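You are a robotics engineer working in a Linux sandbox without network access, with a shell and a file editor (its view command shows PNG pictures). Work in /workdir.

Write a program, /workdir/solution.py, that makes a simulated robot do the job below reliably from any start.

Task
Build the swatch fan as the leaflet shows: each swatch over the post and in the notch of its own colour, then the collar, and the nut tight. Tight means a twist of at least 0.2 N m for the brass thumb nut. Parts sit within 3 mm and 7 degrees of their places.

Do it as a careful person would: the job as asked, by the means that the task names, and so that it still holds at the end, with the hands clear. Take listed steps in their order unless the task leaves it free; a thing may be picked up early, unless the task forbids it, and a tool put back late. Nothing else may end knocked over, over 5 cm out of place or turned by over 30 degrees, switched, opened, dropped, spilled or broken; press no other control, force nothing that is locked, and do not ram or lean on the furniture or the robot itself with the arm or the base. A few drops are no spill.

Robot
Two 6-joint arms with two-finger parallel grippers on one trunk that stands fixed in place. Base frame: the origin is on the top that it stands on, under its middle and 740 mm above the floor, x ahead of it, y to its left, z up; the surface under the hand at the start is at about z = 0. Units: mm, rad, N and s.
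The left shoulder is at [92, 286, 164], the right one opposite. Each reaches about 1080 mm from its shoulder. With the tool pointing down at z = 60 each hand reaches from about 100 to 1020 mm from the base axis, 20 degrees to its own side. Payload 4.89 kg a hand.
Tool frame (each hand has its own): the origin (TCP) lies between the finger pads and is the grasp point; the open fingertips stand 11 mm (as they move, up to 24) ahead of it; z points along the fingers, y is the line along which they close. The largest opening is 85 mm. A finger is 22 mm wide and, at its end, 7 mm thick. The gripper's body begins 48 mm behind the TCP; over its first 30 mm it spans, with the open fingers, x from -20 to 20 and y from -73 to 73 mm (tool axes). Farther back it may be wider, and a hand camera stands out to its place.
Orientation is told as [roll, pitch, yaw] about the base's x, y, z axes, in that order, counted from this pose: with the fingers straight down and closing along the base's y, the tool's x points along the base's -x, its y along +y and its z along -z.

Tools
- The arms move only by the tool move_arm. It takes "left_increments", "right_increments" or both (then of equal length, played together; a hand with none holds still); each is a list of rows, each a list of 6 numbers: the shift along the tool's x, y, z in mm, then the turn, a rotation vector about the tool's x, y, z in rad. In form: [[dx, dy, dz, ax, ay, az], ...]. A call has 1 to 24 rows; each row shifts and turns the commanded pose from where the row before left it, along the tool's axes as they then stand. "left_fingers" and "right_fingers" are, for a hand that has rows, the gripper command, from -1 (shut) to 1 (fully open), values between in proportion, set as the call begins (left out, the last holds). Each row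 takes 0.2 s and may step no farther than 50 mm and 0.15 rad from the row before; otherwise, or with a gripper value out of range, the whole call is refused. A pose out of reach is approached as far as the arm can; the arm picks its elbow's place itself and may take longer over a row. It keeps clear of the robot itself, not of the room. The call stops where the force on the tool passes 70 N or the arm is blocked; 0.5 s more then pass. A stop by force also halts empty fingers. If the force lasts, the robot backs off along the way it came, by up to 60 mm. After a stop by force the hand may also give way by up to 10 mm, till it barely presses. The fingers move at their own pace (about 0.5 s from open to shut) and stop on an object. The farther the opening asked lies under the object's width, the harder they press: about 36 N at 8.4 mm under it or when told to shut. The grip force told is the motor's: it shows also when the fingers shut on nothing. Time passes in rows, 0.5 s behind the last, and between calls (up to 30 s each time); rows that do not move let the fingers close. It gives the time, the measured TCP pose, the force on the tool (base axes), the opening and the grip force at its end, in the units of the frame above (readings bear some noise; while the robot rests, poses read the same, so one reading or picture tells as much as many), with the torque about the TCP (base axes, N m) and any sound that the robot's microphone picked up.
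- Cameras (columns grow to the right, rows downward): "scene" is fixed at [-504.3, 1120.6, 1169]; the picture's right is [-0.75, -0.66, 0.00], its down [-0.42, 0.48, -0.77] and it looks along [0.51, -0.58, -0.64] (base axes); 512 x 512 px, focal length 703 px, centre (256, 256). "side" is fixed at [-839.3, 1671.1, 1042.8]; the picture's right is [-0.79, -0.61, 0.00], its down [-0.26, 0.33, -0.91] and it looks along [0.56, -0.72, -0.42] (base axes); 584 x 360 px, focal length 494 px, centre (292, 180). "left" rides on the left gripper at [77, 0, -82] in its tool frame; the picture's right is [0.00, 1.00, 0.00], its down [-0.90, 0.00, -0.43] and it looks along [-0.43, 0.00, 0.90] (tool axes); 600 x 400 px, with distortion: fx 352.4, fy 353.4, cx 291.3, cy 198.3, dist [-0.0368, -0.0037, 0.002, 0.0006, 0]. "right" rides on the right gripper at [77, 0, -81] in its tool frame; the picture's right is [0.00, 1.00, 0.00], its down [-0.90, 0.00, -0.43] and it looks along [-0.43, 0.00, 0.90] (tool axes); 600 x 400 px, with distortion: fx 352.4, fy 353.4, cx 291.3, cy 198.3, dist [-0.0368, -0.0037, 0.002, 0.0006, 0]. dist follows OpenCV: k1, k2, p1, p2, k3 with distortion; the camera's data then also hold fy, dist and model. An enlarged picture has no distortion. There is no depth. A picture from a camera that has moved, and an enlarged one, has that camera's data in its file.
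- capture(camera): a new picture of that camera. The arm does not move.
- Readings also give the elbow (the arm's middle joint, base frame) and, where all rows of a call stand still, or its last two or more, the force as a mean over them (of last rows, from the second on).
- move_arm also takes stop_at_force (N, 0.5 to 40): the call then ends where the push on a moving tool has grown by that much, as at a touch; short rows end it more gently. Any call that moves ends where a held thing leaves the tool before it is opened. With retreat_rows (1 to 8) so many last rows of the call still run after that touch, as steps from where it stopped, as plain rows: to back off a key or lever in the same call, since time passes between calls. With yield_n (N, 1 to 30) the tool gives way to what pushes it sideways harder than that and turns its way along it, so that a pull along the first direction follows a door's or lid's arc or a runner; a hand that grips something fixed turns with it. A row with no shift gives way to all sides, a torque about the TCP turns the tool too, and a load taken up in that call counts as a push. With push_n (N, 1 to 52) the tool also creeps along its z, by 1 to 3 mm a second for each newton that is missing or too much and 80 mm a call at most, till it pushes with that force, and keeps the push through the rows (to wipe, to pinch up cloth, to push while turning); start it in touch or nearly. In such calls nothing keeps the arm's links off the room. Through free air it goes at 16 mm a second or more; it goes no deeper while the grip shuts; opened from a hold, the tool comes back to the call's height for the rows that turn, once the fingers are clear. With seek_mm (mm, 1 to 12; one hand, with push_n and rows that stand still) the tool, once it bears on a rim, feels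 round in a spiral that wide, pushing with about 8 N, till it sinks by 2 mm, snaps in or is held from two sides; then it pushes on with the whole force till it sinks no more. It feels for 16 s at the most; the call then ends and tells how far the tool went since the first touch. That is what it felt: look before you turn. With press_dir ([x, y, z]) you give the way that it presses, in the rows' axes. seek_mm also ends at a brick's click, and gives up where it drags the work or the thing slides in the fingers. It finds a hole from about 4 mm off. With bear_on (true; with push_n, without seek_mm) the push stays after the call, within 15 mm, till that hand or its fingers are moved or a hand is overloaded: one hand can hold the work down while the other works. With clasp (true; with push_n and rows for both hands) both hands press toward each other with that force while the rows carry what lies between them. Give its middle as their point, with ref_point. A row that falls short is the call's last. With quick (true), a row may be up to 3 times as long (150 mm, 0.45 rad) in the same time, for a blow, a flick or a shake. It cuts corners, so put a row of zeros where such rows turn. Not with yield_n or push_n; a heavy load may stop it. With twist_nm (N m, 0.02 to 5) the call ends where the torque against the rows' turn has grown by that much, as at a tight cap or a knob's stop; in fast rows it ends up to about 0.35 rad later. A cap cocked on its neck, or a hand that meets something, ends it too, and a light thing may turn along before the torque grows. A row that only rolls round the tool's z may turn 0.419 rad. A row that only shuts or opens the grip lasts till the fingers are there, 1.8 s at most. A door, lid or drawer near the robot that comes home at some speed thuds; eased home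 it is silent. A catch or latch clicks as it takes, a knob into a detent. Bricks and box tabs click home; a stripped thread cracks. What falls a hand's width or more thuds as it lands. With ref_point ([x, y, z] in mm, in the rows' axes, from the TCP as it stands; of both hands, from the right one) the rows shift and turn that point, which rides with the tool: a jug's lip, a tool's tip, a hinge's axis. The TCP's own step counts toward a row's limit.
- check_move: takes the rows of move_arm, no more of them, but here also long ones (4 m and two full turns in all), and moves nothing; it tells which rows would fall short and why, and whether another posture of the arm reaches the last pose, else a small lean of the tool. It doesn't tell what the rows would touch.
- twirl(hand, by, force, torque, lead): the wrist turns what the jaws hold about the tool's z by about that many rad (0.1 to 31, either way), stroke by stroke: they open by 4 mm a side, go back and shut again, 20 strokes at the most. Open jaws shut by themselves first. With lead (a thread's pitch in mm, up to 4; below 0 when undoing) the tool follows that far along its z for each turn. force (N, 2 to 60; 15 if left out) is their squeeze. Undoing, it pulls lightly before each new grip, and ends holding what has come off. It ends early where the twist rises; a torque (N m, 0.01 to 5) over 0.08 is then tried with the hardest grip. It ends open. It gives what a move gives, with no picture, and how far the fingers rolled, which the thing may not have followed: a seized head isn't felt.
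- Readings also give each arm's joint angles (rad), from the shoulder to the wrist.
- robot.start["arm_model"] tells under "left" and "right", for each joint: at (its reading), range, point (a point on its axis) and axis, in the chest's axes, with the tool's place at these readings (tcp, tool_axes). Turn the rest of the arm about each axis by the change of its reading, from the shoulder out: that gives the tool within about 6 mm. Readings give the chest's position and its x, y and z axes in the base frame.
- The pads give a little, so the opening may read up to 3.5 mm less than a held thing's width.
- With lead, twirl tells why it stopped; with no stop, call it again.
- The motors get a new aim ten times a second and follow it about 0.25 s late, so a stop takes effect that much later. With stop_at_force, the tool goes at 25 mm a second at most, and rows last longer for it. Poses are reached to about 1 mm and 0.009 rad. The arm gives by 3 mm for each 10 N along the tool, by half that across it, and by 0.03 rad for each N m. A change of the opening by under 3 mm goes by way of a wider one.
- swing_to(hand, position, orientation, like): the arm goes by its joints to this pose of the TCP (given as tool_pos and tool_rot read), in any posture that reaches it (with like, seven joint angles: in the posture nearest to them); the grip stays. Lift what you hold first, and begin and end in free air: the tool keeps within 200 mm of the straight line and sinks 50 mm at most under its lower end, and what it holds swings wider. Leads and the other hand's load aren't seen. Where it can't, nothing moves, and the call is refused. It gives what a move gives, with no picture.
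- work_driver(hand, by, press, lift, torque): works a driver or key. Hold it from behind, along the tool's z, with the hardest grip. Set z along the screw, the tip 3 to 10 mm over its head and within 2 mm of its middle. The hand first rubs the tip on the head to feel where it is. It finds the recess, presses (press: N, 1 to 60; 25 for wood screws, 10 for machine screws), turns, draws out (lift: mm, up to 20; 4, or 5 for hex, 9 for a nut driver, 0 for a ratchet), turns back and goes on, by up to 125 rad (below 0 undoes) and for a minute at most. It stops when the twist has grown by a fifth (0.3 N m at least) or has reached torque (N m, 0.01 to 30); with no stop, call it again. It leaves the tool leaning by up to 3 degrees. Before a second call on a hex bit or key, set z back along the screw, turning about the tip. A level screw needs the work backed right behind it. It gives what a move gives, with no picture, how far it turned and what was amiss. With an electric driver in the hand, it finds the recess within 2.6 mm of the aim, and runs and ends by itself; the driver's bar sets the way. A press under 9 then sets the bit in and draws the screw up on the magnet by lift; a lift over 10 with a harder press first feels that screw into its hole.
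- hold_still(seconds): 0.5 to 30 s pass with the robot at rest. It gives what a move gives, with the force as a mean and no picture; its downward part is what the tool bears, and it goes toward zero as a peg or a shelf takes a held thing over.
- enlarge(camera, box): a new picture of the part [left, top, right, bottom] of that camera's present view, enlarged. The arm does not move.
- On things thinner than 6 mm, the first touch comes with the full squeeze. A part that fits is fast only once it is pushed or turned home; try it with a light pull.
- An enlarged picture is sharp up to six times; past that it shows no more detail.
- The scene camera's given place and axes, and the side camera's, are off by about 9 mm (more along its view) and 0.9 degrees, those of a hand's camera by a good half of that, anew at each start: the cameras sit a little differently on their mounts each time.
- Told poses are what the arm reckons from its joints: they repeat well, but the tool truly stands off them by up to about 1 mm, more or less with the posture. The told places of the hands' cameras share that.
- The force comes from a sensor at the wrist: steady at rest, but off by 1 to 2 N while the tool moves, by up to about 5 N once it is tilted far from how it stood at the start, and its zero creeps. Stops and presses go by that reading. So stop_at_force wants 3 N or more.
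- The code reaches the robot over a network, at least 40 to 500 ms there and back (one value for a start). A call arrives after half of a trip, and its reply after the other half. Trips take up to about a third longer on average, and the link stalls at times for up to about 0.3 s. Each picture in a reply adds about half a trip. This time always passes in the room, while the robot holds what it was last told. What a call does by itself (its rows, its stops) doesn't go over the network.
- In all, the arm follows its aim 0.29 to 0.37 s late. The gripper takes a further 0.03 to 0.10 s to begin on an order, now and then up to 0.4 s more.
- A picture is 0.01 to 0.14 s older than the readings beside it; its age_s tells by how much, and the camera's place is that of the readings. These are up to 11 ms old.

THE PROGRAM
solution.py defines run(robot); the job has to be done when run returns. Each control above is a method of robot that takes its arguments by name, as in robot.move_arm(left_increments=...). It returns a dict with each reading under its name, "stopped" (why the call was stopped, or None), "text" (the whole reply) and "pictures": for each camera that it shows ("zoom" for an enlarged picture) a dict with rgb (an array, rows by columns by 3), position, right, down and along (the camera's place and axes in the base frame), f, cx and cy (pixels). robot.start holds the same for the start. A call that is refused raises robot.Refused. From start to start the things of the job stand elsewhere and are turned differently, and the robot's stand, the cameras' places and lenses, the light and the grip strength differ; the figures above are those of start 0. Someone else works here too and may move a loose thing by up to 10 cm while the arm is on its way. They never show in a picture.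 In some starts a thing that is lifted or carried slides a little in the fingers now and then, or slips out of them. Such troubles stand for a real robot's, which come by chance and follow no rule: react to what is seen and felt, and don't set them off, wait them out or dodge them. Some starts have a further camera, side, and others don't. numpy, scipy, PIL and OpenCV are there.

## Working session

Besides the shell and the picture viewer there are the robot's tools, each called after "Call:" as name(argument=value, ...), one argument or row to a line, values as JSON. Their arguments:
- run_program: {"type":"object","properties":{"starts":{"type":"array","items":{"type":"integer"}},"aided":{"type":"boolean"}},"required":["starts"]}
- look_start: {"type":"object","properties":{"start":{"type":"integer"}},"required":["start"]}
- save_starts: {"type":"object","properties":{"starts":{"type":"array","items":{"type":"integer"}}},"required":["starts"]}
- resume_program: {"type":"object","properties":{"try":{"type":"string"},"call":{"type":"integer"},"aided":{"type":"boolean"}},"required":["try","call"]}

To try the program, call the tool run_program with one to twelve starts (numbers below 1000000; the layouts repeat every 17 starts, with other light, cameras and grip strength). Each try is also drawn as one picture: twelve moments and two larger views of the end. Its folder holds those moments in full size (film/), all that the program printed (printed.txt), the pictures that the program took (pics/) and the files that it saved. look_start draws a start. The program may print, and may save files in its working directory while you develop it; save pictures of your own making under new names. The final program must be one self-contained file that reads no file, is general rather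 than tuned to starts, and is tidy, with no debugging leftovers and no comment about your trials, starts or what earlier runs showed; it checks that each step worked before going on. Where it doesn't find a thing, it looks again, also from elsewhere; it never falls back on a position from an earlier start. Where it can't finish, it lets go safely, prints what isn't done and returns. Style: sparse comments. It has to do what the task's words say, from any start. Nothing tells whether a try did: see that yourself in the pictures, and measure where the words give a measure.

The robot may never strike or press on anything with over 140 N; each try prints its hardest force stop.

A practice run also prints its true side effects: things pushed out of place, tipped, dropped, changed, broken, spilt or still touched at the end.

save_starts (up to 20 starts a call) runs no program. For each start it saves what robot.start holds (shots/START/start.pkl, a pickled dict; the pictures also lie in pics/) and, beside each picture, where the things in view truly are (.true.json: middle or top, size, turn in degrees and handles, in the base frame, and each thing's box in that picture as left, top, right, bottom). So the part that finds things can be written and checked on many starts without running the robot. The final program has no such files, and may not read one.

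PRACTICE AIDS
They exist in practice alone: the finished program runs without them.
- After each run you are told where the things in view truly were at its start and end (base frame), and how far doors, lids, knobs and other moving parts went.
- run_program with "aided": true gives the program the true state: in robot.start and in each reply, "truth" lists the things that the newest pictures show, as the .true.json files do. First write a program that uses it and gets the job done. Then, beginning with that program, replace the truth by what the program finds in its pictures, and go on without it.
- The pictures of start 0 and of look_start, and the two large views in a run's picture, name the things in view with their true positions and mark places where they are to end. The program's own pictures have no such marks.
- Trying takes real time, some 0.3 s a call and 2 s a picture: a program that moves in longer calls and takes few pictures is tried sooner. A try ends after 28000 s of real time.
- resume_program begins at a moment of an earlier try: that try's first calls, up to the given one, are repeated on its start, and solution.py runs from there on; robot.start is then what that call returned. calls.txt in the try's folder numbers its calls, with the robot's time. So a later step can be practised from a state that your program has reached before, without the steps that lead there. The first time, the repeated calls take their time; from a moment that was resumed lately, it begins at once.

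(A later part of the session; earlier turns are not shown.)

```bash
cd /workdir && ls && wc -l dev/*.py && cat dev/arm.py
```

```text
dev
dev_v1
dev_v2
pics
runs
shots
solution.py
start0
   349 dev/arm.py
   149 dev/arm_old.py
    48 dev/base.py
    33 dev/bench.py
    37 dev/bundle.py
   417 dev/core.py
   237 dev/core_old.py
    16 dev/draw.py
    14 dev/exp.py
     7 dev/fit2.py
    33 dev/fit3.py
    13 dev/fit4.py
    30 dev/fit5.py
    30 dev/fitstand.py
   124 dev/hooks.py
   498 dev/job.py
     4 dev/mk.py
    38 dev/mock.py
    27 dev/mock2.py
    20 dev/off.py
    42 dev/paramfit.py
    81 dev/parts.py
   116 dev/parts_old.py
    19 dev/reg.py
    26 dev/resume.py
     9 dev/sheet.py
     6 dev/sub.py
    23 dev/t_cal.py
   232 dev/things.py
    37 dev/tri.py
    19 dev/x_drift.py
    42 dev/x_drop.py
    59 dev/x_insert.py
    27 dev/x_nut.py
    59 dev/x_reach.py
    44 dev/x_rescue.py
    73 dev/x_seq.py
    26 dev/x_survey.py
    19 dev/x_tight.py
    11 dev/x_why.py
    40 dev/x_wiggle.py
  3134 total


DOWN = np.diag([-1.0, 1.0, -1.0])
CAMERA = (76.9, 0.0, -81.9)
WRIST, SIDEWAYS, UPPER_ARM, FOREARM, TWIST_LIMIT = 242.0, 133.3, 425.0, 392.2, 3.02
CEILING, LEVEL, ROOM = 295.0, 112.0, 45.0
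PITCH = 1.0
MAST = Model().block(ring(60, 0, 12), ring(60, 55, 12)).block(rect(-135, 76, -36, 36, 0), rect(-135, 76, -36, 36, 126))


class Setback(Exception):
    """A step went wrong, and may be tried again."""


def tool_rot(yaw, pitch=0.0):
    return about_z(yaw) @ turn([0, pitch, 0]) @ DOWN


def lean_of(axis):
    """The shortest turn that takes straight up to this axis."""
    v = np.cross(UP, axis)
    return v / max(norm(v), 1e-9) * math.atan2(norm(v), axis[2])


def tilt_of(axis):
    return math.acos(np.clip(axis[2], -1, 1))


def yaw_of(rot):
    level = turn(-lean_of(rot[:, 2])) @ rot
    return math.atan2(level[1, 0], level[0, 0])


def apart(a, b):
    return norm(a[:3, 3] - b[:3, 3]), norm(rotvec(a[:3, :3].T @ b[:3, :3]))


def alike(a, b):
    gap, angle = apart(a, b)
    return gap < 20 and angle < 0.2


def tip_ahead(width):
    return math.sqrt(57.5 ** 2 - (width / 2 - 6.6) ** 2) - 33.6


def pad_model(width):
    m, tip, facing = Model(1.0), tip_ahead(width), unit(np.array([1.0, 0, -1]))
    for s in (-1, 1):
        face, inner, outer = s * (width / 2 + np.array([0.12, 1.39, 6.46]))
        rear, bend = tip - 37.8, tip - 5.5
        m.lines([(11.17, inner, bend), (11.17, inner, rear), (11.17, outer, rear), (11.17, outer, bend)], facing)
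        m.lines([(-11.17, face, rear), (-11.17, face, bend)], facing)
        m.lines([(-5.6, face, tip), (5.6, face, tip)], facing)
        m.lines([(10.17, face, tip - 2.36), (10.17, outer, tip - 2.36)], facing)
    return m


def hand_model(width):
    m, tip = Model(), tip_ahead(width)
    for s in (-1, 1):
        for x, out, z0, z1 in ((11.6, 7.5, tip - 39, tip + 0.5), (8, 14, tip - 39, tip - 8), (20, 75, -70, tip - 36)):
            y = sorted((s * (width / 2 - 0.3), s * (width / 2 + out)))
            m.block(rect(-x, x, *y, z0), rect(-x, x, *y, z1))
    return m


@cache
def hand_points(width):
    """Points on the outside of the fingers, the gripper's body, the camera and the wrist."""
    tip = tip_ahead(width)
    layers = [(5.6, 0, 7, 0), (11, 0, 7, 3), (11, 0, 14, 9), (11, 0, 16, 20), (14, 0, 28, 38), (20, 0, 55, 60)]
    points = [(x, s * (width / 2 + y), tip - back) for half, y0, y1, back in layers for s in (-1, 1)
              for x in np.linspace(-half, half, 5) for y in np.linspace(y0, y1, 4)]
    points += [(x, y, z) for z, x0 in ((-66, 60), (-80, -75), (-115, -75)) for x in np.linspace(x0, 105, 7) for y in (-25, 0, 25)]
    return np.vstack([points, ring(45, -90, 12), ring(45, -150, 12), ring(60, -WRIST, 12)])


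def pinched(rot, point, width, depth):
    """The pose of a tool turned by rot whose pads close on this point and reach below it by depth."""
    down = -rot[2]
    edge = 11 * (abs(down[0]) + down[2])
    return frame(rot, point) @ frame(pos=(11 - tip_ahead(width)) * UP - (edge - depth) * down)


class Arm:
    """pose is where the tool stands, aim where it was told to go, camera the camera's frame on the tool."""

    def __init__(self, robot, side):
        self.robot, self.side = robot, side
        self.out = 1.0 if side == "left" else -1.0
        self.base = np.array(robot.start["arm_model"][side]["point"][0]) + robot.start["chest position"]
        self.room, self.front = ROOM, 400.0
        self.bias = np.zeros(3)
        self.read(robot.start)
        self.aim = self.pose
        self.lens = View(robot.start["pictures"][side])
        self.white = self.lens.white
        told = inv(self.pose) @ self.lens.told
        self.camera = self.nominal = frame(told[:3, :3], CAMERA + told[:3, 2] * (told[:3, 2] @ (told[:3, 3] - CAMERA)))
        self.camera_fit, self.camera_wanted = 0.0, 0.9
        self.load = self.held = self.grasp = None
        self.crowded, self.blocked = False, []

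    def read(self, reply):
        side = self.side
        rot = Rotation.from_euler("xyz", reply[side + "_tool_rot"]).as_matrix() @ DOWN
        self.pose = frame(rot, self.bias + reply[side + "_tool_pos"])
        self.width = reply[side + "_width"]
        self.reply = reply

    def call(self, control, **arguments):
        try:
            return getattr(self.robot, control)(**arguments)
        except self.robot.Refused as refusal:
            raise Setback(f"{control} was refused: {refusal}") from refusal

    def heading(self, T):
        d = (T[:3, 3] - WRIST * T[:3, 2] - self.base)[:2]
        return math.atan2(d[1], d[0]) + self.out * math.asin(min(1.0, SIDEWAYS / norm(d)))

    def twist(self, T):
        return wrap(yaw_of(T[:3, :3] @ DOWN) - self.heading(T))

    def radius(self, T):
        return norm((T[:3, 3] - WRIST * T[:3, 2] - self.base)[:2])

    def outreach(self, T):
        """How far the elbow or the wrist stands out beside the arm's base; infinite where the joints fall short."""
        ahead = math.sqrt(max(self.radius(T) ** 2 - SIDEWAYS ** 2, 0)) - 100
        rise = T[2, 3] - WRIST * T[2, 2] - self.base[2]
        stretch = math.hypot(ahead, rise)
        if ahead < 35 or not 125 < stretch < 795 or abs(self.twist(T)) > TWIST_LIMIT:
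            return math.inf
        bend = math.acos((UPPER_ARM ** 2 + stretch ** 2 - FOREARM ** 2) / (2 * UPPER_ARM * stretch))
        elbow = UPPER_ARM * math.cos(math.atan2(rise, ahead) + bend)
        return max(d * self.out * math.sin(self.heading(T)) for d in (elbow, ahead))

    def reaches(self, T, slack=0.0):
        """Whether the arm has room for this pose, with the hand clear of the mast and of the leaflet beyond the work."""
        if self.outreach(T) > self.room + slack or sum(alike(T, goal) for goal in self.blocked) > 1:
            return False
        points = carry(T, hand_points(40))
        return np.max(points @ [1, 0, -0.5]) < self.front + slack and MAST.room(points) > 0

    def can(self, poses):
        poses = [T for T in poses if sum(apart(T, self.aim)) > 0.01]
        slack = 10 + np.clip(self.outreach(self.aim) - self.room, 0, 600)
        if not all(self.reaches(T, slack) for T in poses):
            return False
        try:
            reply = self.robot.check_move(**{self.side + "_increments": self.rows(poses or [self.aim], 2000, math.pi)})
        except self.robot.Refused:
            return False
        self.crowded |= "other arm" in reply["text"]
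        return "fall short" not in reply["text"]

    def rows(self, poses, step, swing=0.14):
        """The arm takes shifts only to a tenth of a millimetre, so each row makes up for the rounding before it."""
        rows, at = [], self.aim
        for a, b in zip([self.aim] + poses, poses):
            shift, spin = (b - a)[:3, 3], rotvec(a[:3, :3].T @ b[:3, :3])
            n = max(1, math.ceil(norm(shift) / step), math.ceil(norm(spin) / swing))
            for share in np.arange(1, n + 1) / n:
                on = inv(at) @ frame(a[:3, :3] @ turn(share * spin), a[:3, 3] + share * shift)
                rows.append(np.r_[on[:3, 3].round(1), rotvec(on[:3, :3]).round(4)].tolist())
                at = at @ frame(turn(rows[-1][3:]), rows[-1][:3])
        return rows

    def play(self, poses, step=40.0, swing=0.14, rest=1, **options):
        """Goes through these poses; tells whether the tool got there unhindered."""
        goal = poses[-1] if poses else self.aim
        rows = self.rows(poses, step, swing) + [[0.0] * 6] * rest
        for i in range(0, len(rows), 24):
            self.read(self.call("move_arm", **{self.side + "_increments": rows[i:i + 24]}, **options))
            if self.reply["stopped"]:
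                break
        gap, angle = apart(self.pose, goal)
        arrived = gap < 6 + 0.02 * norm((goal - self.aim)[:3, 3]) and angle < 0.05 and not self.reply["stopped"]
        line = (goal - self.aim)[:3, 3]
        if arrived:
            self.aim = goal
        elif len(poses) == 1 and angle < 0.05 and line.any() and "stop_at_force" in options:
            self.aim = shifted(goal, unit(line) * (unit(line) @ (self.pose - goal)[:3, 3]))
        else:
            self.aim = self.pose
        if self.load and self.width < max(self.grasp - 4.5, 0.4 * self.grasp):
            part, self.load = self.load, None
            part.T = self.pose @ self.held
            part.T[2, 3] = 20
            raise Setback(f"the {part.name} slipped out of the fingers")
        return arrived

    def move(self, poses, step=40.0, **options):
        if not self.play(poses, step, **options):
            raise Setback(f"the {self.side} arm did not get through")

    def trust(self, share):
        """Takes this share of the gap between aim and pose as an error in the aim, the rest as the joints' sticking."""
        lag = rotvec(self.pose[:3, :3] @ self.aim[:3, :3].T)
        self.aim = frame(turn(share * lag) @ self.aim[:3, :3], self.aim[:3, 3] + share * (self.pose - self.aim)[:3, 3])

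    def outside(self, pos):
        """This place, moved to where the hand can turn clear of the mast, the arm's base and what stands ahead."""
        near = max(240, self.base[0] + math.sqrt(max(310 ** 2 - (pos[1] - self.base[1]) ** 2, 0)))
        far = max(near, self.front + 0.5 * pos[2] - 115)
        places = [np.r_[x, pos[1:]] for x in np.linspace(np.clip(pos[0], near, far), far, 8)]
        return min(places, key=lambda p: max(self.room, self.outreach(self.posed(p, np.zeros(3), 0.0))))

    def posed(self, pos, lean, twist):
        rot = turn(lean)
        return frame(rot @ tool_rot(self.heading(frame(rot @ DOWN, pos)) + twist), pos)

    def route(self, b):
        """Up, out from the robot, across while the wrist turns within its range, in again and down."""
        a, points = self.aim, np.vstack([hand_points(40)] + ([carry(self.held, self.load.outline)] if self.load else []))
        level = max(LEVEL, *(88 - np.min(points @ T[2, :3]) for T in (a, b)))
        up, over = (shifted(T, UP * max(0.0, level - T[2, 3])) for T in (a, b))
        if norm((over - up)[:2, 3]) < 70 and abs(self.twist(over) - self.twist(up)) < 0.5:
            return [up, over, b]
        ends = []
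        for T in (up, over):
            pos = self.outside(T[:3, 3])
            twist = self.twist(T) + self.heading(T) - self.heading(frame(T[:3, :3], pos))
            ends.append(np.r_[pos, lean_of(-T[:3, 2]), np.clip(twist, -2.9, 2.9)])
        return [up, *(self.posed(self.outside(x[:3]), x[3:6], x[6]) for x in np.linspace(*ends, 5)), over, b]

    def travel(self, T):
        up, *across, over, _ = self.route(T)
        if not self.play([up, up, *across, over, over, T], rest=2):
            self.blocked.append(T)
            raise Setback(f"the {self.side} arm was held up on its way")

    def reach_any(self, poses):
        """Goes to the first of these poses that the arm can get to."""
        for T in poses:
            if self.can(self.route(T)):
                self.travel(T)
                return True
        return False

    def berths(self):
        """Poses out of the other arm's way."""
        found = []
        for heading in self.out * np.array([0.5, 1.85, 0.25, 0.0]):
            ways = [(r, heading - self.out * math.asin(SIDEWAYS / r)) for r in (420, 350)]
            poses = [frame(tool_rot(heading), np.r_[(self.base + r * about_z(a)[:, 0])[:2], 250]) for r, a in ways]
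            found += [T for T in poses if self.reaches(T)][:1]
        return found

    def park(self, anew=False):
        """Goes to a berth, or on to the next one."""
        berths = self.berths()
        here = [i for i, T in enumerate(berths) if apart(self.aim, T)[0] < 5]
        if here and anew:
            self.reach_any(berths[here[0] + 1:] + berths[:here[0]])
        if not here and not self.reach_any(berths):
            raise Setback(f"the {self.side} arm cannot get out of the way")

    def rise(self, axis):
        """Up along this axis; an empty hand first backs off along its fingers."""
        if self.aim[2, 3] < LEVEL - 1:
            clear = self.aim @ frame(pos=[0, 0, 0 if self.load else -12])
            self.move([clear, shifted(clear, axis * max(0, LEVEL - clear[2, 3]))], step=12)

    def fingers(self, width):
        self.play([], rest=3, **{self.side + "_fingers": float(np.clip(width / 42.5 - 1, -1, 1))})

    def twirl(self, by, torque):
        """Screws on by up to this angle; tells whether the twist rose."""
        self.read(self.call("twirl", hand=self.side, by=by, lead=PITCH, torque=torque))
        self.aim = self.pose
        return bool(self.reply["stopped"])

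    def torque(self):
        return -np.dot(self.reply[self.side + "_moment"], self.pose[:3, 2])

    def wrench(self, torque, push):
        """Turns what lies between the fingers bit by bit, up to this twist; returns the most that it bore."""
        idle = []
        for _ in range(4):
            self.play([])
            idle.append(self.torque())
        self.fingers(0)
        felt = [0.0, 0.0, 0.0]
        while len(felt) < 36 and np.mean(felt[-3:]) < torque:
            self.play([self.aim @ frame(about_z(0.025))], swing=0.01, rest=2, **(dict(push_n=push) if push else {}))
            felt.append(self.torque() - np.mean(idle))
        self.fingers(self.width + 12)
        self.aim = self.pose
        return np.convolve(felt, np.ones(3) / 3).max()

    def look(self, points=None, margin=0.0):
        """A picture of the whole view, or enlarged on these points."""
        mount = inv(self.nominal) @ self.camera
        if points is None:
            view = View(self.call("capture", camera=self.side)["pictures"][self.side], mount)
            self.white = view.white
        else:
            points, T, size = np.atleast_2d(points), self.pose @ self.camera, self.lens.size
            px = self.lens.pixels(points, T)
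            pad = margin * self.lens.f[0] / norm(points.mean(0) - T[:3, 3])
            half = size * np.clip(np.max((np.ptp(px, axis=0) / 2 + pad) / size), 1 / 12, 0.5)
            mid = np.clip((px.min(0) + px.max(0)) / 2, half, size - half)
            box = [int(round(v)) for v in np.r_[mid - half, mid + half]]
            view = View(self.call("enlarge", camera=self.side, box=box)["pictures"]["zoom"], mount, self.white)
        seen = view.told @ inv(self.nominal)
        self.bias, self.pose = self.bias + (seen - self.pose)[:3, 3], seen
        view.cover.add(hand_model(self.width), self.pose)
        return view

    def ready(self):
        """Opens an empty hand for a look, and learns the camera's mount till that is known well."""
        if not self.load:
            if self.width < 80:
                self.fingers(85)
            if self.camera_fit < self.camera_wanted:
                self.camera_wanted -= 0.015
                self.find_camera()

    def viewpoints(self, points, cover, unlike=None):
        """Poses that show these points above the fingers, the handiest first; from another side than the view unlike."""
        sight = self.camera[:3, 3] + 300 * unit(self.camera[:3, :3] @ [0, -0.17, 1])
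        target, found = points.mean(0), []
        for pitch in (0.0, -0.3, 0.35, 0.7):
            for yaw in np.arange(12) * math.pi / 6:
                rot = tool_rot(yaw, pitch)
                T = frame(rot, target - rot @ sight)
                eye = (T @ self.camera)[:3, 3]
                same = unit(unlike.eye - target) @ unit(eye - target) if unlike else 0.0
                if same < 0.92 and T[2, 3] < CEILING and self.reaches(T):
                    cost = 8 * abs(pitch) + 50 * max(0, same - 0.78) + 16 * cover.hides(points + 3 * UP, eye).mean()
                    found.append((cost + abs(self.twist(T) - self.twist(self.aim)), T))
        return [T for _, T in sorted(found, key=lambda f: f[0])]

    def find_camera(self):
        """Finds how the camera sits on its mount from pictures of the open fingers."""
        pads, spread = pad_model(self.width), [6, 6, 6, 0.015, 0.015, 0.015]
        wide = self.look()
        wide.cover = Model()
        guesses = slide(wide, pads, [shifted(self.pose, d * wide.T[:3, 2]) for d in range(-28, 29, 2)], 20, keep=8)
        guesses = [fit([wide], pads, T, spread, (1.5, 1, 0.7, 0.5, 0.4))[0] for T, _ in guesses]
        corners = pads.edges[:, :3]
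        views = [self.look(carry(guesses[0], corners[s * corners[:, 1] > 0]), 6) for s in (-1, 1)]
        for view in views:
            view.cover = Model()
        T, quality = best(fit(views, pads, T, spread, (0.8, 0.6, 0.4, 0.3, 0.3)) for T in guesses)
        if quality > self.camera_fit:
            self.camera, self.camera_fit = inv(T) @ view.T, quality
```

```bash
cd /workdir && sed -n 1,520p dev/job.py
```

```text
TIGHT = 0.2


class Job:
    def __init__(self, robot):
        self.arms = [Arm(robot, side) for side in ("left", "right")]
        self.stand, self.collar, self.nut = Stand(), Collar(), Nut()
        self.swatches = [Swatch(k) for k in range(len(COLOURS))]
        self.loose = self.swatches + [self.collar, self.nut]
        self.homes, self.board, self.span = [], Model(), (-500.0, 500.0)
        self.active = self.arms[1]

    def known(self, *without):
        return [t for t in [self.stand] + self.loose if t.T is not None and t not in without]

    def scene(self, *without):
        scene = Model()
        for thing in self.known(*without):
            if not any(arm.load is thing for arm in self.arms):
                scene.add(thing.model, thing.T, 0)
        return scene

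    def bound(self):
        """Keeps the arms to where the stand and the swatches have been found."""
        self.homes = [shifted(s.T, (RAIL - s.T[2, 3]) * UP) for s in self.swatches if s.T is not None]
        self.board = board_model(self.homes) if self.homes else Model()
        y = np.vstack([thing.points() for thing in self.known(self.collar, self.nut)])[:, 1]
        self.span = y.min(), y.max()
        for arm, spare in zip(self.arms, (500, 230)):
            arm.room = max(ROOM, np.max(arm.out * (y - arm.base[1])) + spare)
            if self.homes:
                arm.front = np.median([carry(T, self.swatches[0].outline)[:, 0].max() for T in self.homes]) + 50

    def within(self, p):
        return (p[..., 0] < self.active.front) & (p[..., 1] > self.span[0] - 200) & (p[..., 1] < self.span[1] + 200)

    def use(self, arm, anew=False):
        self.arms[arm is self.arms[0]].park(anew)
        self.active, arm.crowded = arm, False

    def by_handiness(self, y):
        return sorted(self.arms, key=lambda arm: -arm.out * y - 100 * (arm is self.active) - 2000 * bool(arm.load))

    def draw_back(self):
        for arm in sorted(self.arms, key=lambda arm: arm.out * arm.pose[1, 3]):
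            x, y, z = arm.pose[:3, 3]
            arm.play([frame(arm.pose[:3, :3], [at, y, min(z, CEILING)]) for at in (x, 360)])
            arm.park()

    def look_over(self, y, across=False):
        """Two wide views of the work top at this y."""
        views = []
        for x, z, pitch in ((350, 290, 0.0), (280, 270, 0.44)):
            for arm in sorted(self.arms, key=lambda arm: -arm.out * y):
                yaws = [0.0, math.pi / 2 * arm.out * (pitch == 0)][::-1 if across else 1]
                poses = [frame(tool_rot(yaw, pitch), [x + d, y, z]) for d in (0, 50, 100) for yaw in yaws]
                poses = list(filter(arm.reaches, poses))
                if poses:
                    self.use(arm)
                    if arm.reach_any(poses):
                        arm.ready()
                        views.append(arm.look())
                        break
        return views

    def explore(self):
        """Looks over the work top, going on outward as far as the stand and the swatches lie."""
        views, visited, stations = [], [], [-200, 200]
        while stations:
            visited += stations
            views += [view for y in stations for view in self.look_over(y)]
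            for thing in [self.stand] + self.swatches:
                thing.T = thing.spot(views, lambda p: p[..., 0] < 900, [], anyhow=False)
            if self.known():
                self.bound()
            stations = [y for y in self.span if len(self.known()) <= len(self.swatches) and all(abs(y - done) > 100 for done in visited)]
        if not self.homes:
            raise Setback("no swatches are to be seen")
        self.find([self.collar, self.nut], views)

    def survey(self, thing, attempt):
        low, high = self.span
        stations = [(low + high) / 2, low + 50, high - 50] if attempt % 2 else [low + 130, high - 130]
        self.find([thing], [view for y in stations for view in self.look_over(y, attempt % 2)])

    def find(self, things, views):
        for thing in things:
            T = thing.spot(views, self.within, self.holes_taken(thing))
            thing.T = thing.T if T is None else T

    def holes_taken(self, thing):
        return [carry(t.T, (0, 0, getattr(t, "height", HUB))) for t in self.known(thing, self.stand)]

    def face(self, thing, unlike=None):
        """Brings a hand's camera to bear on this thing; returns that arm, if any."""
        cover = self.scene(thing).add(MAST) if thing is not self.stand else Model().add(MAST)
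        for arm in self.arms:
            cover.add(Model().block(ring(70, -160, 8), ring(70, 70, 8)), frame(pos=arm.base))
        for arm in self.by_handiness(thing.points()[:, 1].mean()):
            poses = arm.viewpoints(thing.points(), cover, unlike)
            if poses:
                self.use(arm)
                if arm.reach_any(poses):
                    arm.ready()
                    return arm
        return None

    def inspect(self, thing, unlike=None):
        """Measures the pose of a thing from two sides; returns the views, and whether it is there."""
        arm, scene, last = self.face(thing, unlike) or self.face(thing), self.scene(thing), thing.T
        if not arm:
            return [None], False
        views = [arm.look(thing.points(), 25)]
        T, quality = thing.match(views, scene)
        if quality < thing.sure:
            middle = thing.points().mean(0)
            rough = thing.spot([arm.look()], lambda p: self.within(p) & (norm((p - middle)[..., :2], axis=-1) < 170),
                               self.holes_taken(thing))
            if rough is not None:
                thing.T = rough
                views = [arm.look(thing.points(), 25)]
                T, quality = thing.match(views, scene)
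        if quality > 0.7 * thing.sure:
            thing.T = T
            if arm := self.face(thing, views[0]):
                views.append(arm.look(thing.points(), 25))
                T, quality = thing.match(views, scene)
        thing.T = last
        if len(views) < 2 or quality < thing.sure:
            return views, False
        if thing is self.stand:
            for part in self.known(thing):
                if self.at_post(part):
                    part.T = T @ inv(last) @ part.T
        thing.T = T
        if thing is not self.stand and self.at_post(thing):
            among = [view.among(self.scene(self.stand)) for view in views]
            S, quality = fit(among, self.stand.model, self.stand.T, [2, 2, 2, 0.002, 0.002, 0.02], pivot=(0, 0, 30))
            self.stand.T = S if quality > self.stand.sure else self.stand.T
        return views, True

    def at_post(self, part):
        return norm(carry(inv(self.stand.T), part.T[:3, 3])[:2]) < 12

    def seated(self, part):
        return part.sits(inv(self.stand.T @ part.seat) @ part.T)

    def locate(self, thing):
        views, thing.ruled_out = [None], []
        for attempt in range(4):
            if attempt >= 2 or thing.T is None:
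                self.survey(thing, attempt)
            if thing.T is not None:
                views, there = self.inspect(thing, views[0])
                if there:
                    return views
                thing.ruled_out += [thing.points().mean(0)] * (attempt > 0)
        raise Setback(f"the {thing.name} is nowhere to be seen")

    def way_in(self, part, held, yaw):
        """The tool's poses beside the post, over it and at the seat, for a part held so."""
        seat = self.stand.T @ part.seat @ frame(about_z(yaw))
        over = seat @ frame(pos=[0, 0, POST + 8 - part.seat[2, 3]]) @ inv(held)
        hub = held[0, 3]
        aside = [hub - 40, -24, 0] if hub < -10 else [-max(24, 40 - hub), 0, 0]
        shift = over[:3, :3] @ aside
        return [shifted(over, shift - seat[:3, 2] * (seat[:3, 2] @ shift)), over, seat @ inv(held)]

    def way_over(self, held, spot):
        """The tool's poses that hang a swatch from its nail, stand it on its hub and draw it down the other way up."""
        angles, length = np.linspace(0.33, 1.37, 9), NAIL[0] + 11
        hung = frame(turn([0, angles[0] - math.pi / 2, 0]) @ turn([math.pi, 0, 0])) @ frame(pos=-NAIL) @ inv(held)
        lean = tilt_of(-hung[:3, 2]) - 0.3
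        path = [frame(turn([0, -lean * ramp(a, 0.6, angles[-1]), 0]),
                      [NAIL[0] - 1.5 * length * (0.98 - math.sin(a)), 0, BOARD - spot[2, 3] + length * math.cos(a)]) for a in angles]
        return [spot @ T @ hung for T in [shifted(path[0], 8 * UP)] + path]

    def ways(self, arm, part, held):
        """The ways on for a part held so that this arm's joints allow: round on the post, over onto its back, to the post."""
        if self.seated(part):
            way = [part.T @ frame(about_z(angle)) @ inv(held) for angle in 0.9 * np.array([0, 1, 2, 3, 1, -1, -2, -3])]
            if all(map(arm.reaches, way)):
                yield way
        elif part.overturned and part.width(inv(held)) == NAIL_WIDTH:
            scene = self.scene(part)
            for spot in self.spots(part, behind=45):
                way = self.way_over(held, spot)
                if all(map(arm.reaches, way)) and all(self.clearance(scene, T, NAIL_WIDTH + 8, 0) > 0 for T in way):
                    yield way
        elif not part.overturned and tilt_of(-held[:3, 2]) < 0.3:
            ways = [self.way_in(part, held, yaw) for yaw in part.seat_yaws]
            yield from (way for way in sorted(ways, key=lambda way: abs(arm.twist(way[0]))) if all(map(arm.reaches, way)))

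    def way(self, arm, part, held):
        return next((way for way in self.ways(arm, part, held) if arm.can(arm.route(way[0]) + way[1:])), None)

    def clearance(self, scene, tool, width, floor):
        points = carry(tool, hand_points(width) - [0, 0, 2])
        return min(scene.room(points), self.board.room(points), points[:, 2].min() - floor)

    def choices(self, part, T, *leans):
        """The grips on a part that lies at T, each with how awkward, how cramped and how ill-tried it is."""
        scene, floor = self.scene(part), min(BOARD, carry(T, part.model.edges[:, :3])[:, 2].min())
        return [(grip, cost + 5 * max(0, -self.clearance(scene, T @ grip, part.width(grip) + 12, floor))
                 + 3 * sum(alike(T @ grip, bad) for bad in part.bad_grips)) for grip, cost in part.grips(T, *leans)]

    def leads_on(self, arm, part, T, grip):
        return arm.reaches(T @ grip) and any(self.ways(arm, part, inv(grip)))

    def plan(self, part, *leans):
        """An arm and a grip for this part: one that leads on if there is any, else one to lay it down elsewhere."""
        choices = self.choices(part, part.T, *leans)
        least = min(cost for _, cost in choices)
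        for direct, worst in ((True, 1.4), (True, 8), (False, least + 3), (False, least + 30)):
            for arm in self.by_handiness((part.T[1, 3] + self.stand.T[1, 3]) / 2):
                usable = [(cost + 0.3 * abs(arm.twist(part.T @ grip)) + 2 * (grip[0, 0] > 0 and part in self.swatches), grip)
                          for grip, cost in choices if cost < worst and arm.reaches(part.T @ grip)
                          and (self.leads_on(arm, part, part.T, grip) if direct else part.width(grip) != NAIL_WIDTH)]
                usable = [grip for _, grip in sorted(usable, key=lambda u: u[0])[:14]]
                for anew in (False, True, True):
                    if not usable or anew and not arm.crowded:
                        break
                    self.use(arm, anew)
                    for grip in usable:
                        if (arm.can(arm.route(self.hover(part, grip)) + [part.T @ grip])
                                and (not direct or self.way(arm, part, inv(grip)))):
                            return arm, grip
        raise Setback(f"no hand gets at the {part.name}")

    def hover(self, part, grip, back=30.0):
        return part.T @ grip @ frame(pos=[0, 0, -back])

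    def approach(self, part, *leans):
        """Brings an open hand round this part, after a last look from just above it."""
        arm, grip = self.plan(part, *leans)
        part.bad_grips.append(part.T @ grip)
        arm.fingers(part.width(grip) + 12)
        arm.travel(self.hover(part, grip))
        marks = part.points() if part.overturned else carry(part.T, [(0, 0, 0), 1.7 * grip[:3, 3] * [1, 1, 0]])
        view = arm.look(marks, 20).among(self.scene(part))
        arm.trust(0.7)
        T, quality = part.near([view], part.T, np.minimum(part.spread, [4, 4, 2, 0.01, 0.01, 1]), 10)
        if quality < part.sure:
            raise Setback(f"the {part.name} is no longer where it was")
        part.T = T
        arm.move([self.hover(part, grip, 8)], step=12)
        if not arm.play([part.T @ grip], step=1.5, stop_at_force=4):
            if (arm.pose - part.T @ grip)[2, 3] > 2.2:
                raise Setback(f"the fingers met something beside the {part.name}")
            arm.move([arm.aim @ frame(pos=[0, 0, -0.7])])
        return arm

    def pick(self, part):
        arm = self.approach(part)
        held = inv(arm.pose) @ part.T
        width = part.width(inv(held))
        arm.fingers(0)
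        if abs(arm.width - width) > 3:
            arm.fingers(width + 12)
            raise Setback(f"the fingers did not get hold of the {part.name}")
        part.bad_grips.pop()
        arm.load, arm.held, arm.grasp = part, held, width
        arm.rise(self.stand.T[:3, 2])

    def sight(self, arm, part):
        """Measures, from beside the post, how the part sits in the fingers and just where the post stands."""
        stand = self.stand
        marks = np.vstack([(arm.pose @ arm.held)[:3, 3], carry(stand.T, [(0, 0, POST), part.seat[:3, 3]])])
        views = [arm.look(), arm.look(marks, 16)]
        arm.trust(0.5)
        spread = np.minimum(part.spread, [3, 1, 2, 0.03, 0.08, 0.03])
        pads = (0, 0, tip_ahead(arm.grasp) - 3)
        starts = [nudged(arm.pose, pads, spin=(0, a, 0)) @ arm.held for a in (0, 0.1, -0.1, 0.25, -0.25)]
        T, quality = part.near(views, starts[0], spread)
        if quality < 0.7:
            T, quality = best([(T, quality)] + [part.near(views, P, spread, 8) for P in starts])
        if quality < 0.4:
            raise Setback(f"the {part.name} is not to be made out in the fingers")
        arm.held = inv(arm.pose) @ T
        views = [view.among(Model().add(part.model, T, 0)) for view in views]
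        S, quality = stand.near(views, stand.T, [2, 2, 1, 0.001, 0.001, 0.02])
        tipped, better = fit(views, stand.model, S, [2, 2, 2, 0.03, 0.03, 0.02], pivot=stand.pivot)
        S = tipped if better > quality + 0.1 else S
        S, quality = fit(views[1:], stand.top, S, [1, 1, 0.01, 1e-4, 1e-4, 1e-4], (0.6, 0.4, 0.3, 0.3))
        if quality < 0.35:
            raise Setback("the post is no longer where it was")
        stand.T = S

    def thread(self, arm, part, yaw):
        """Lowers the held part over the post to its seat; it wiggles where that catches, and feels round on the tip."""
        seat, tip = self.stand.T @ part.seat @ frame(about_z(yaw)), POST - part.seat[2, 3]
        aside, caught, catches, way = np.zeros(2), math.inf, 0, 0.0

        def at(z, x=0.0, y=0.0, spin=0.0):
            return seat @ frame(about_z(spin), [*(aside + [x, y]), z]) @ inv(arm.held)

        arm.move([at(tip + 4)], step=15)
        while catches < 6:
            free = arm.play([at(-2)], step=0.5, stop_at_force=4)
            x, y, z = (inv(seat) @ arm.pose @ arm.held)[:3, 3]
            if free or z < 1.6:
                return seat
            if z < caught - 2.5:
                caught, catches, way = z, 0, math.atan2(aside[1] - y, aside[0] - x)
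            if catches and z > tip - 3:
                lifted = at(z + 2)
                aside = 1.5 * np.array([(1, 0), (-1, 0), (0, 1), (0, -1), (0, 0)][catches - 1])
                arm.move([lifted, at(z + 2)], step=1)
            else:
                sweep = np.array([1.8 * math.cos(way), 1.8 * math.sin(way), 0.012 * (-1) ** catches])
                arm.move([at(z - 1.2, *k * sweep) for k in (0, 1, -1, 0)], step=0.5, swing=0.005)
            catches, way = catches + 1, way + 2.0
        raise Setback(f"the {part.name} does not go down the post")

    def let_go(self, arm, T):
        part, arm.load = arm.load, None
        part.T = T
        arm.fingers(arm.grasp + 8)
        arm.rise(self.stand.T[:3, 2])

    def spots(self, part, behind=0):
        """Free places to lay this part down, on the rails or in their row, the handiest first."""
        middle, scene, found = np.mean(self.homes, 0)[:, 3], self.scene(part), []
        swatch = part in self.swatches
        body = np.linspace(part.outline[0] - [behind, 0, 0], part.outline[len(part.outline) // 2], 16)
        for home in self.homes:
            for d in (0, 80, 130, 180):
                place = home @ frame(pos=[43, d * np.sign((inv(home) @ middle)[1]), 0 if swatch and not d else BOARD - RAIL])
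                for yaw in (0, math.pi)[:1 + swatch]:
                    T = place @ frame(about_z(yaw)) @ frame(pos=[-43 * swatch, 0, 0])
                    if scene.room(carry(T, body)) > 32 and self.board.room(carry(T, body + 6 * UP * swatch)) > 0:
                        found.append((2 * d + 100 * yaw + 500 * part.laid_at(T) + abs(T[1, 3] - self.stand.T[1, 3]), T))
        return [T for _, T in sorted(found, key=lambda f: f[0])]

    def rests(self, arm, spot, most):
        """Tool poses that put the load on this spot, as nearly upright as a lean of the tool by most allows."""
        part, poses = arm.load, []
        for yaw in part.seat_yaws:
            T = spot @ frame(about_z(yaw))
            lean = lean_of(-(T @ inv(arm.held))[:3, 2])
            T = frame(turn(-lean * ramp(most, norm(lean) + 1e-9, 0)) @ T[:3, :3], T[:3, 3])
            tool = T @ inv(arm.held)
            lowest = carry(T, part.model.edges[:, :3])[:, 2].min(), carry(tool, hand_points(arm.grasp))[:, 2].min()
            lifts = spot[2, 3] - lowest[0], BOARD - lowest[1]
            if lifts[1] < lifts[0] + 12:
                poses.append(shifted(tool, max(lifts) * UP))
        return sorted(poses, key=lambda T: abs(arm.twist(T)))

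    def set_down(self, arm):
        part, scene = arm.load, self.scene()
        part.bad_spots.append(part.T)

        @cache
        def promising(i):
            return not part.laid_at(spots[i]) and any(cost < 8 and self.leads_on(other, part, spots[i], grip)
                                                      for grip, cost in self.choices(part, spots[i], [0.0]) for other in self.arms)

        spots = self.spots(part)
        for most, choosy in ((0.85, True), (0.85, False), (0.65, False), (0.4, False)):
            for i, spot in enumerate(spots):
                for tool in filter(arm.reaches, self.rests(arm, spot, most)):
                    above, below = shifted(tool, 8 * UP), shifted(tool, (-6 - spot[2, 3]) * UP)
                    if (self.clearance(scene, tool, arm.grasp + 8, 0) > 0 and (not choosy or promising(i))
                            and arm.can(arm.route(above) + [below])):
                        arm.travel(above)
                        arm.play([below], step=1.0, stop_at_force=3)
                        return self.let_go(arm, arm.pose @ arm.held)
        raise Setback(f"there is no place to lay the {part.name} down")

    def turn_over(self, arm, way):
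        arm.travel(way[0])
        arm.play(way[1:], step=6, swing=0.05, stop_at_force=20)
        nail = carry(arm.pose @ arm.held, NAIL)
        along = way[-1][:3, 3] - way[0][:3, 3]
        self.let_go(arm, frame(about_z(math.atan2(along[1], along[0])), np.r_[nail[:2], RAIL]) @ frame(pos=[-NAIL[0], 0, 0]))

    def deliver(self, arm, part):
        """Takes the held part to its seat, or else turns it over or lays it down for a better grip; tells which."""
        way = self.way(arm, part, arm.held)
        if way and part.overturned:
            self.turn_over(arm, way)
            return False
        if way:
            yaw = yaw_of((inv(self.stand.T @ part.seat) @ way[-1] @ arm.held)[:3, :3])
            arm.travel(way[0])
            self.sight(arm, part)
            if tilt_of(-arm.held[:3, 2]) < 0.35:
                self.let_go(arm, self.thread(arm, part, yaw))
                return True
        self.set_down(arm)
        return False

    def recover(self):
        self.active.rise(self.stand.T[:3, 2])
        self.locate(self.stand)

    def mount(self, part):
        placed, shaken, setbacks = False, False, 0
        for _ in range(24):
            try:
                if shaken:
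                    self.recover()
                    shaken = False
                arm = next((arm for arm in self.arms if arm.load), None)
                if arm:
                    self.use(arm)
                    placed = self.deliver(arm, part) if setbacks < 3 else self.set_down(arm)
                    continue
                self.locate(part)
                if self.seated(part):
                    return
                if placed:
                    raise Setback(f"the {part.name} does not sit in its place")
                self.pick(part)
                setbacks = 0
            except Setback as setback:
                print(f"Trying again: {setback}.")
                placed, shaken, setbacks = False, True, setbacks + 1
        raise Setback(f"the {part.name} could not be put in its place")

    def at_nut(self):
        nut, stand = self.nut, self.stand.T
        nut.T = frame(stand[:3, :3] @ about_z(yaw_of(stand[:3, :3].T @ nut.T[:3, :3])), nut.T[:3, 3])
        arm = self.approach(nut, [0.0])
        nut.bad_grips.pop()
        return arm

    def screw(self):
        """Runs the nut down the post till the twist rises, and then feels how much it bears."""
        for _ in range(6):
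            arm = self.at_nut()
            held = inv(arm.pose) @ self.nut.T
            rose = arm.twirl(15, TIGHT + 0.1)
            self.nut.T = arm.pose @ held
            arm.rise(self.stand.T[:3, 2])
            if rose:
                break
        borne = 0.0
        for push in (0, 6, 6):
            if rose and borne < TIGHT + 0.05:
                arm = self.at_nut()
                borne = max(borne, arm.wrench(TIGHT + 0.07, push))
                arm.rise(self.stand.T[:3, 2])
        return borne

    def tighten(self):
        for _ in range(4):
            self.mount(self.nut)
            try:
                borne = self.screw()
                self.locate(self.nut)
                gap = carry(inv(self.stand.T @ self.collar.seat), self.nut.T[:3, 3])[2] - self.collar.height
                if borne > TIGHT + 0.01 and gap < 2:
                    return borne
                raise Setback(f"the nut bears {borne:.2f} N m and stands {gap:.1f} mm over the collar")
            except Setback as setback:
                print(f"Trying again: {setback}.")
                self.recover()
        raise Setback("the nut could not be made tight")

    def review(self):
        views = self.locate(self.stand)
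        for swatch in self.swatches:
            if not swatch.resembles(views, self.stand.T @ swatch.seat):
                raise Setback(f"the {swatch.name} is not seen in its notch")

    def build(self):
        self.draw_back()
        self.explore()
        self.locate(self.stand)
        for part in self.swatches + [self.collar]:
            self.mount(part)
            self.loose.remove(part)
            self.stand.take(part)
        borne = self.tighten()
        self.loose.remove(self.nut)
        self.review()
        return borne

    def stand_down(self):
        for arm in sorted(self.arms, key=lambda arm: arm is not self.active):
            for step in (lambda: arm.rise(UP), lambda: arm.load and self.set_down(arm), arm.park):
                try:
                    step()
                except Setback as setback:
                    print(f"While clearing the hands: {setback}.")


def run(robot):
    job = Job(robot)
    try:
        print(f"The fan is built, and the nut bore {job.build():.2f} N m.")
    except Setback as setback:
        print(f"Not finished: {setback}. Not done: {', '.join(part.name for part in job.loose) or 'the last check'}.")
    finally:
        job.stand_down()
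```

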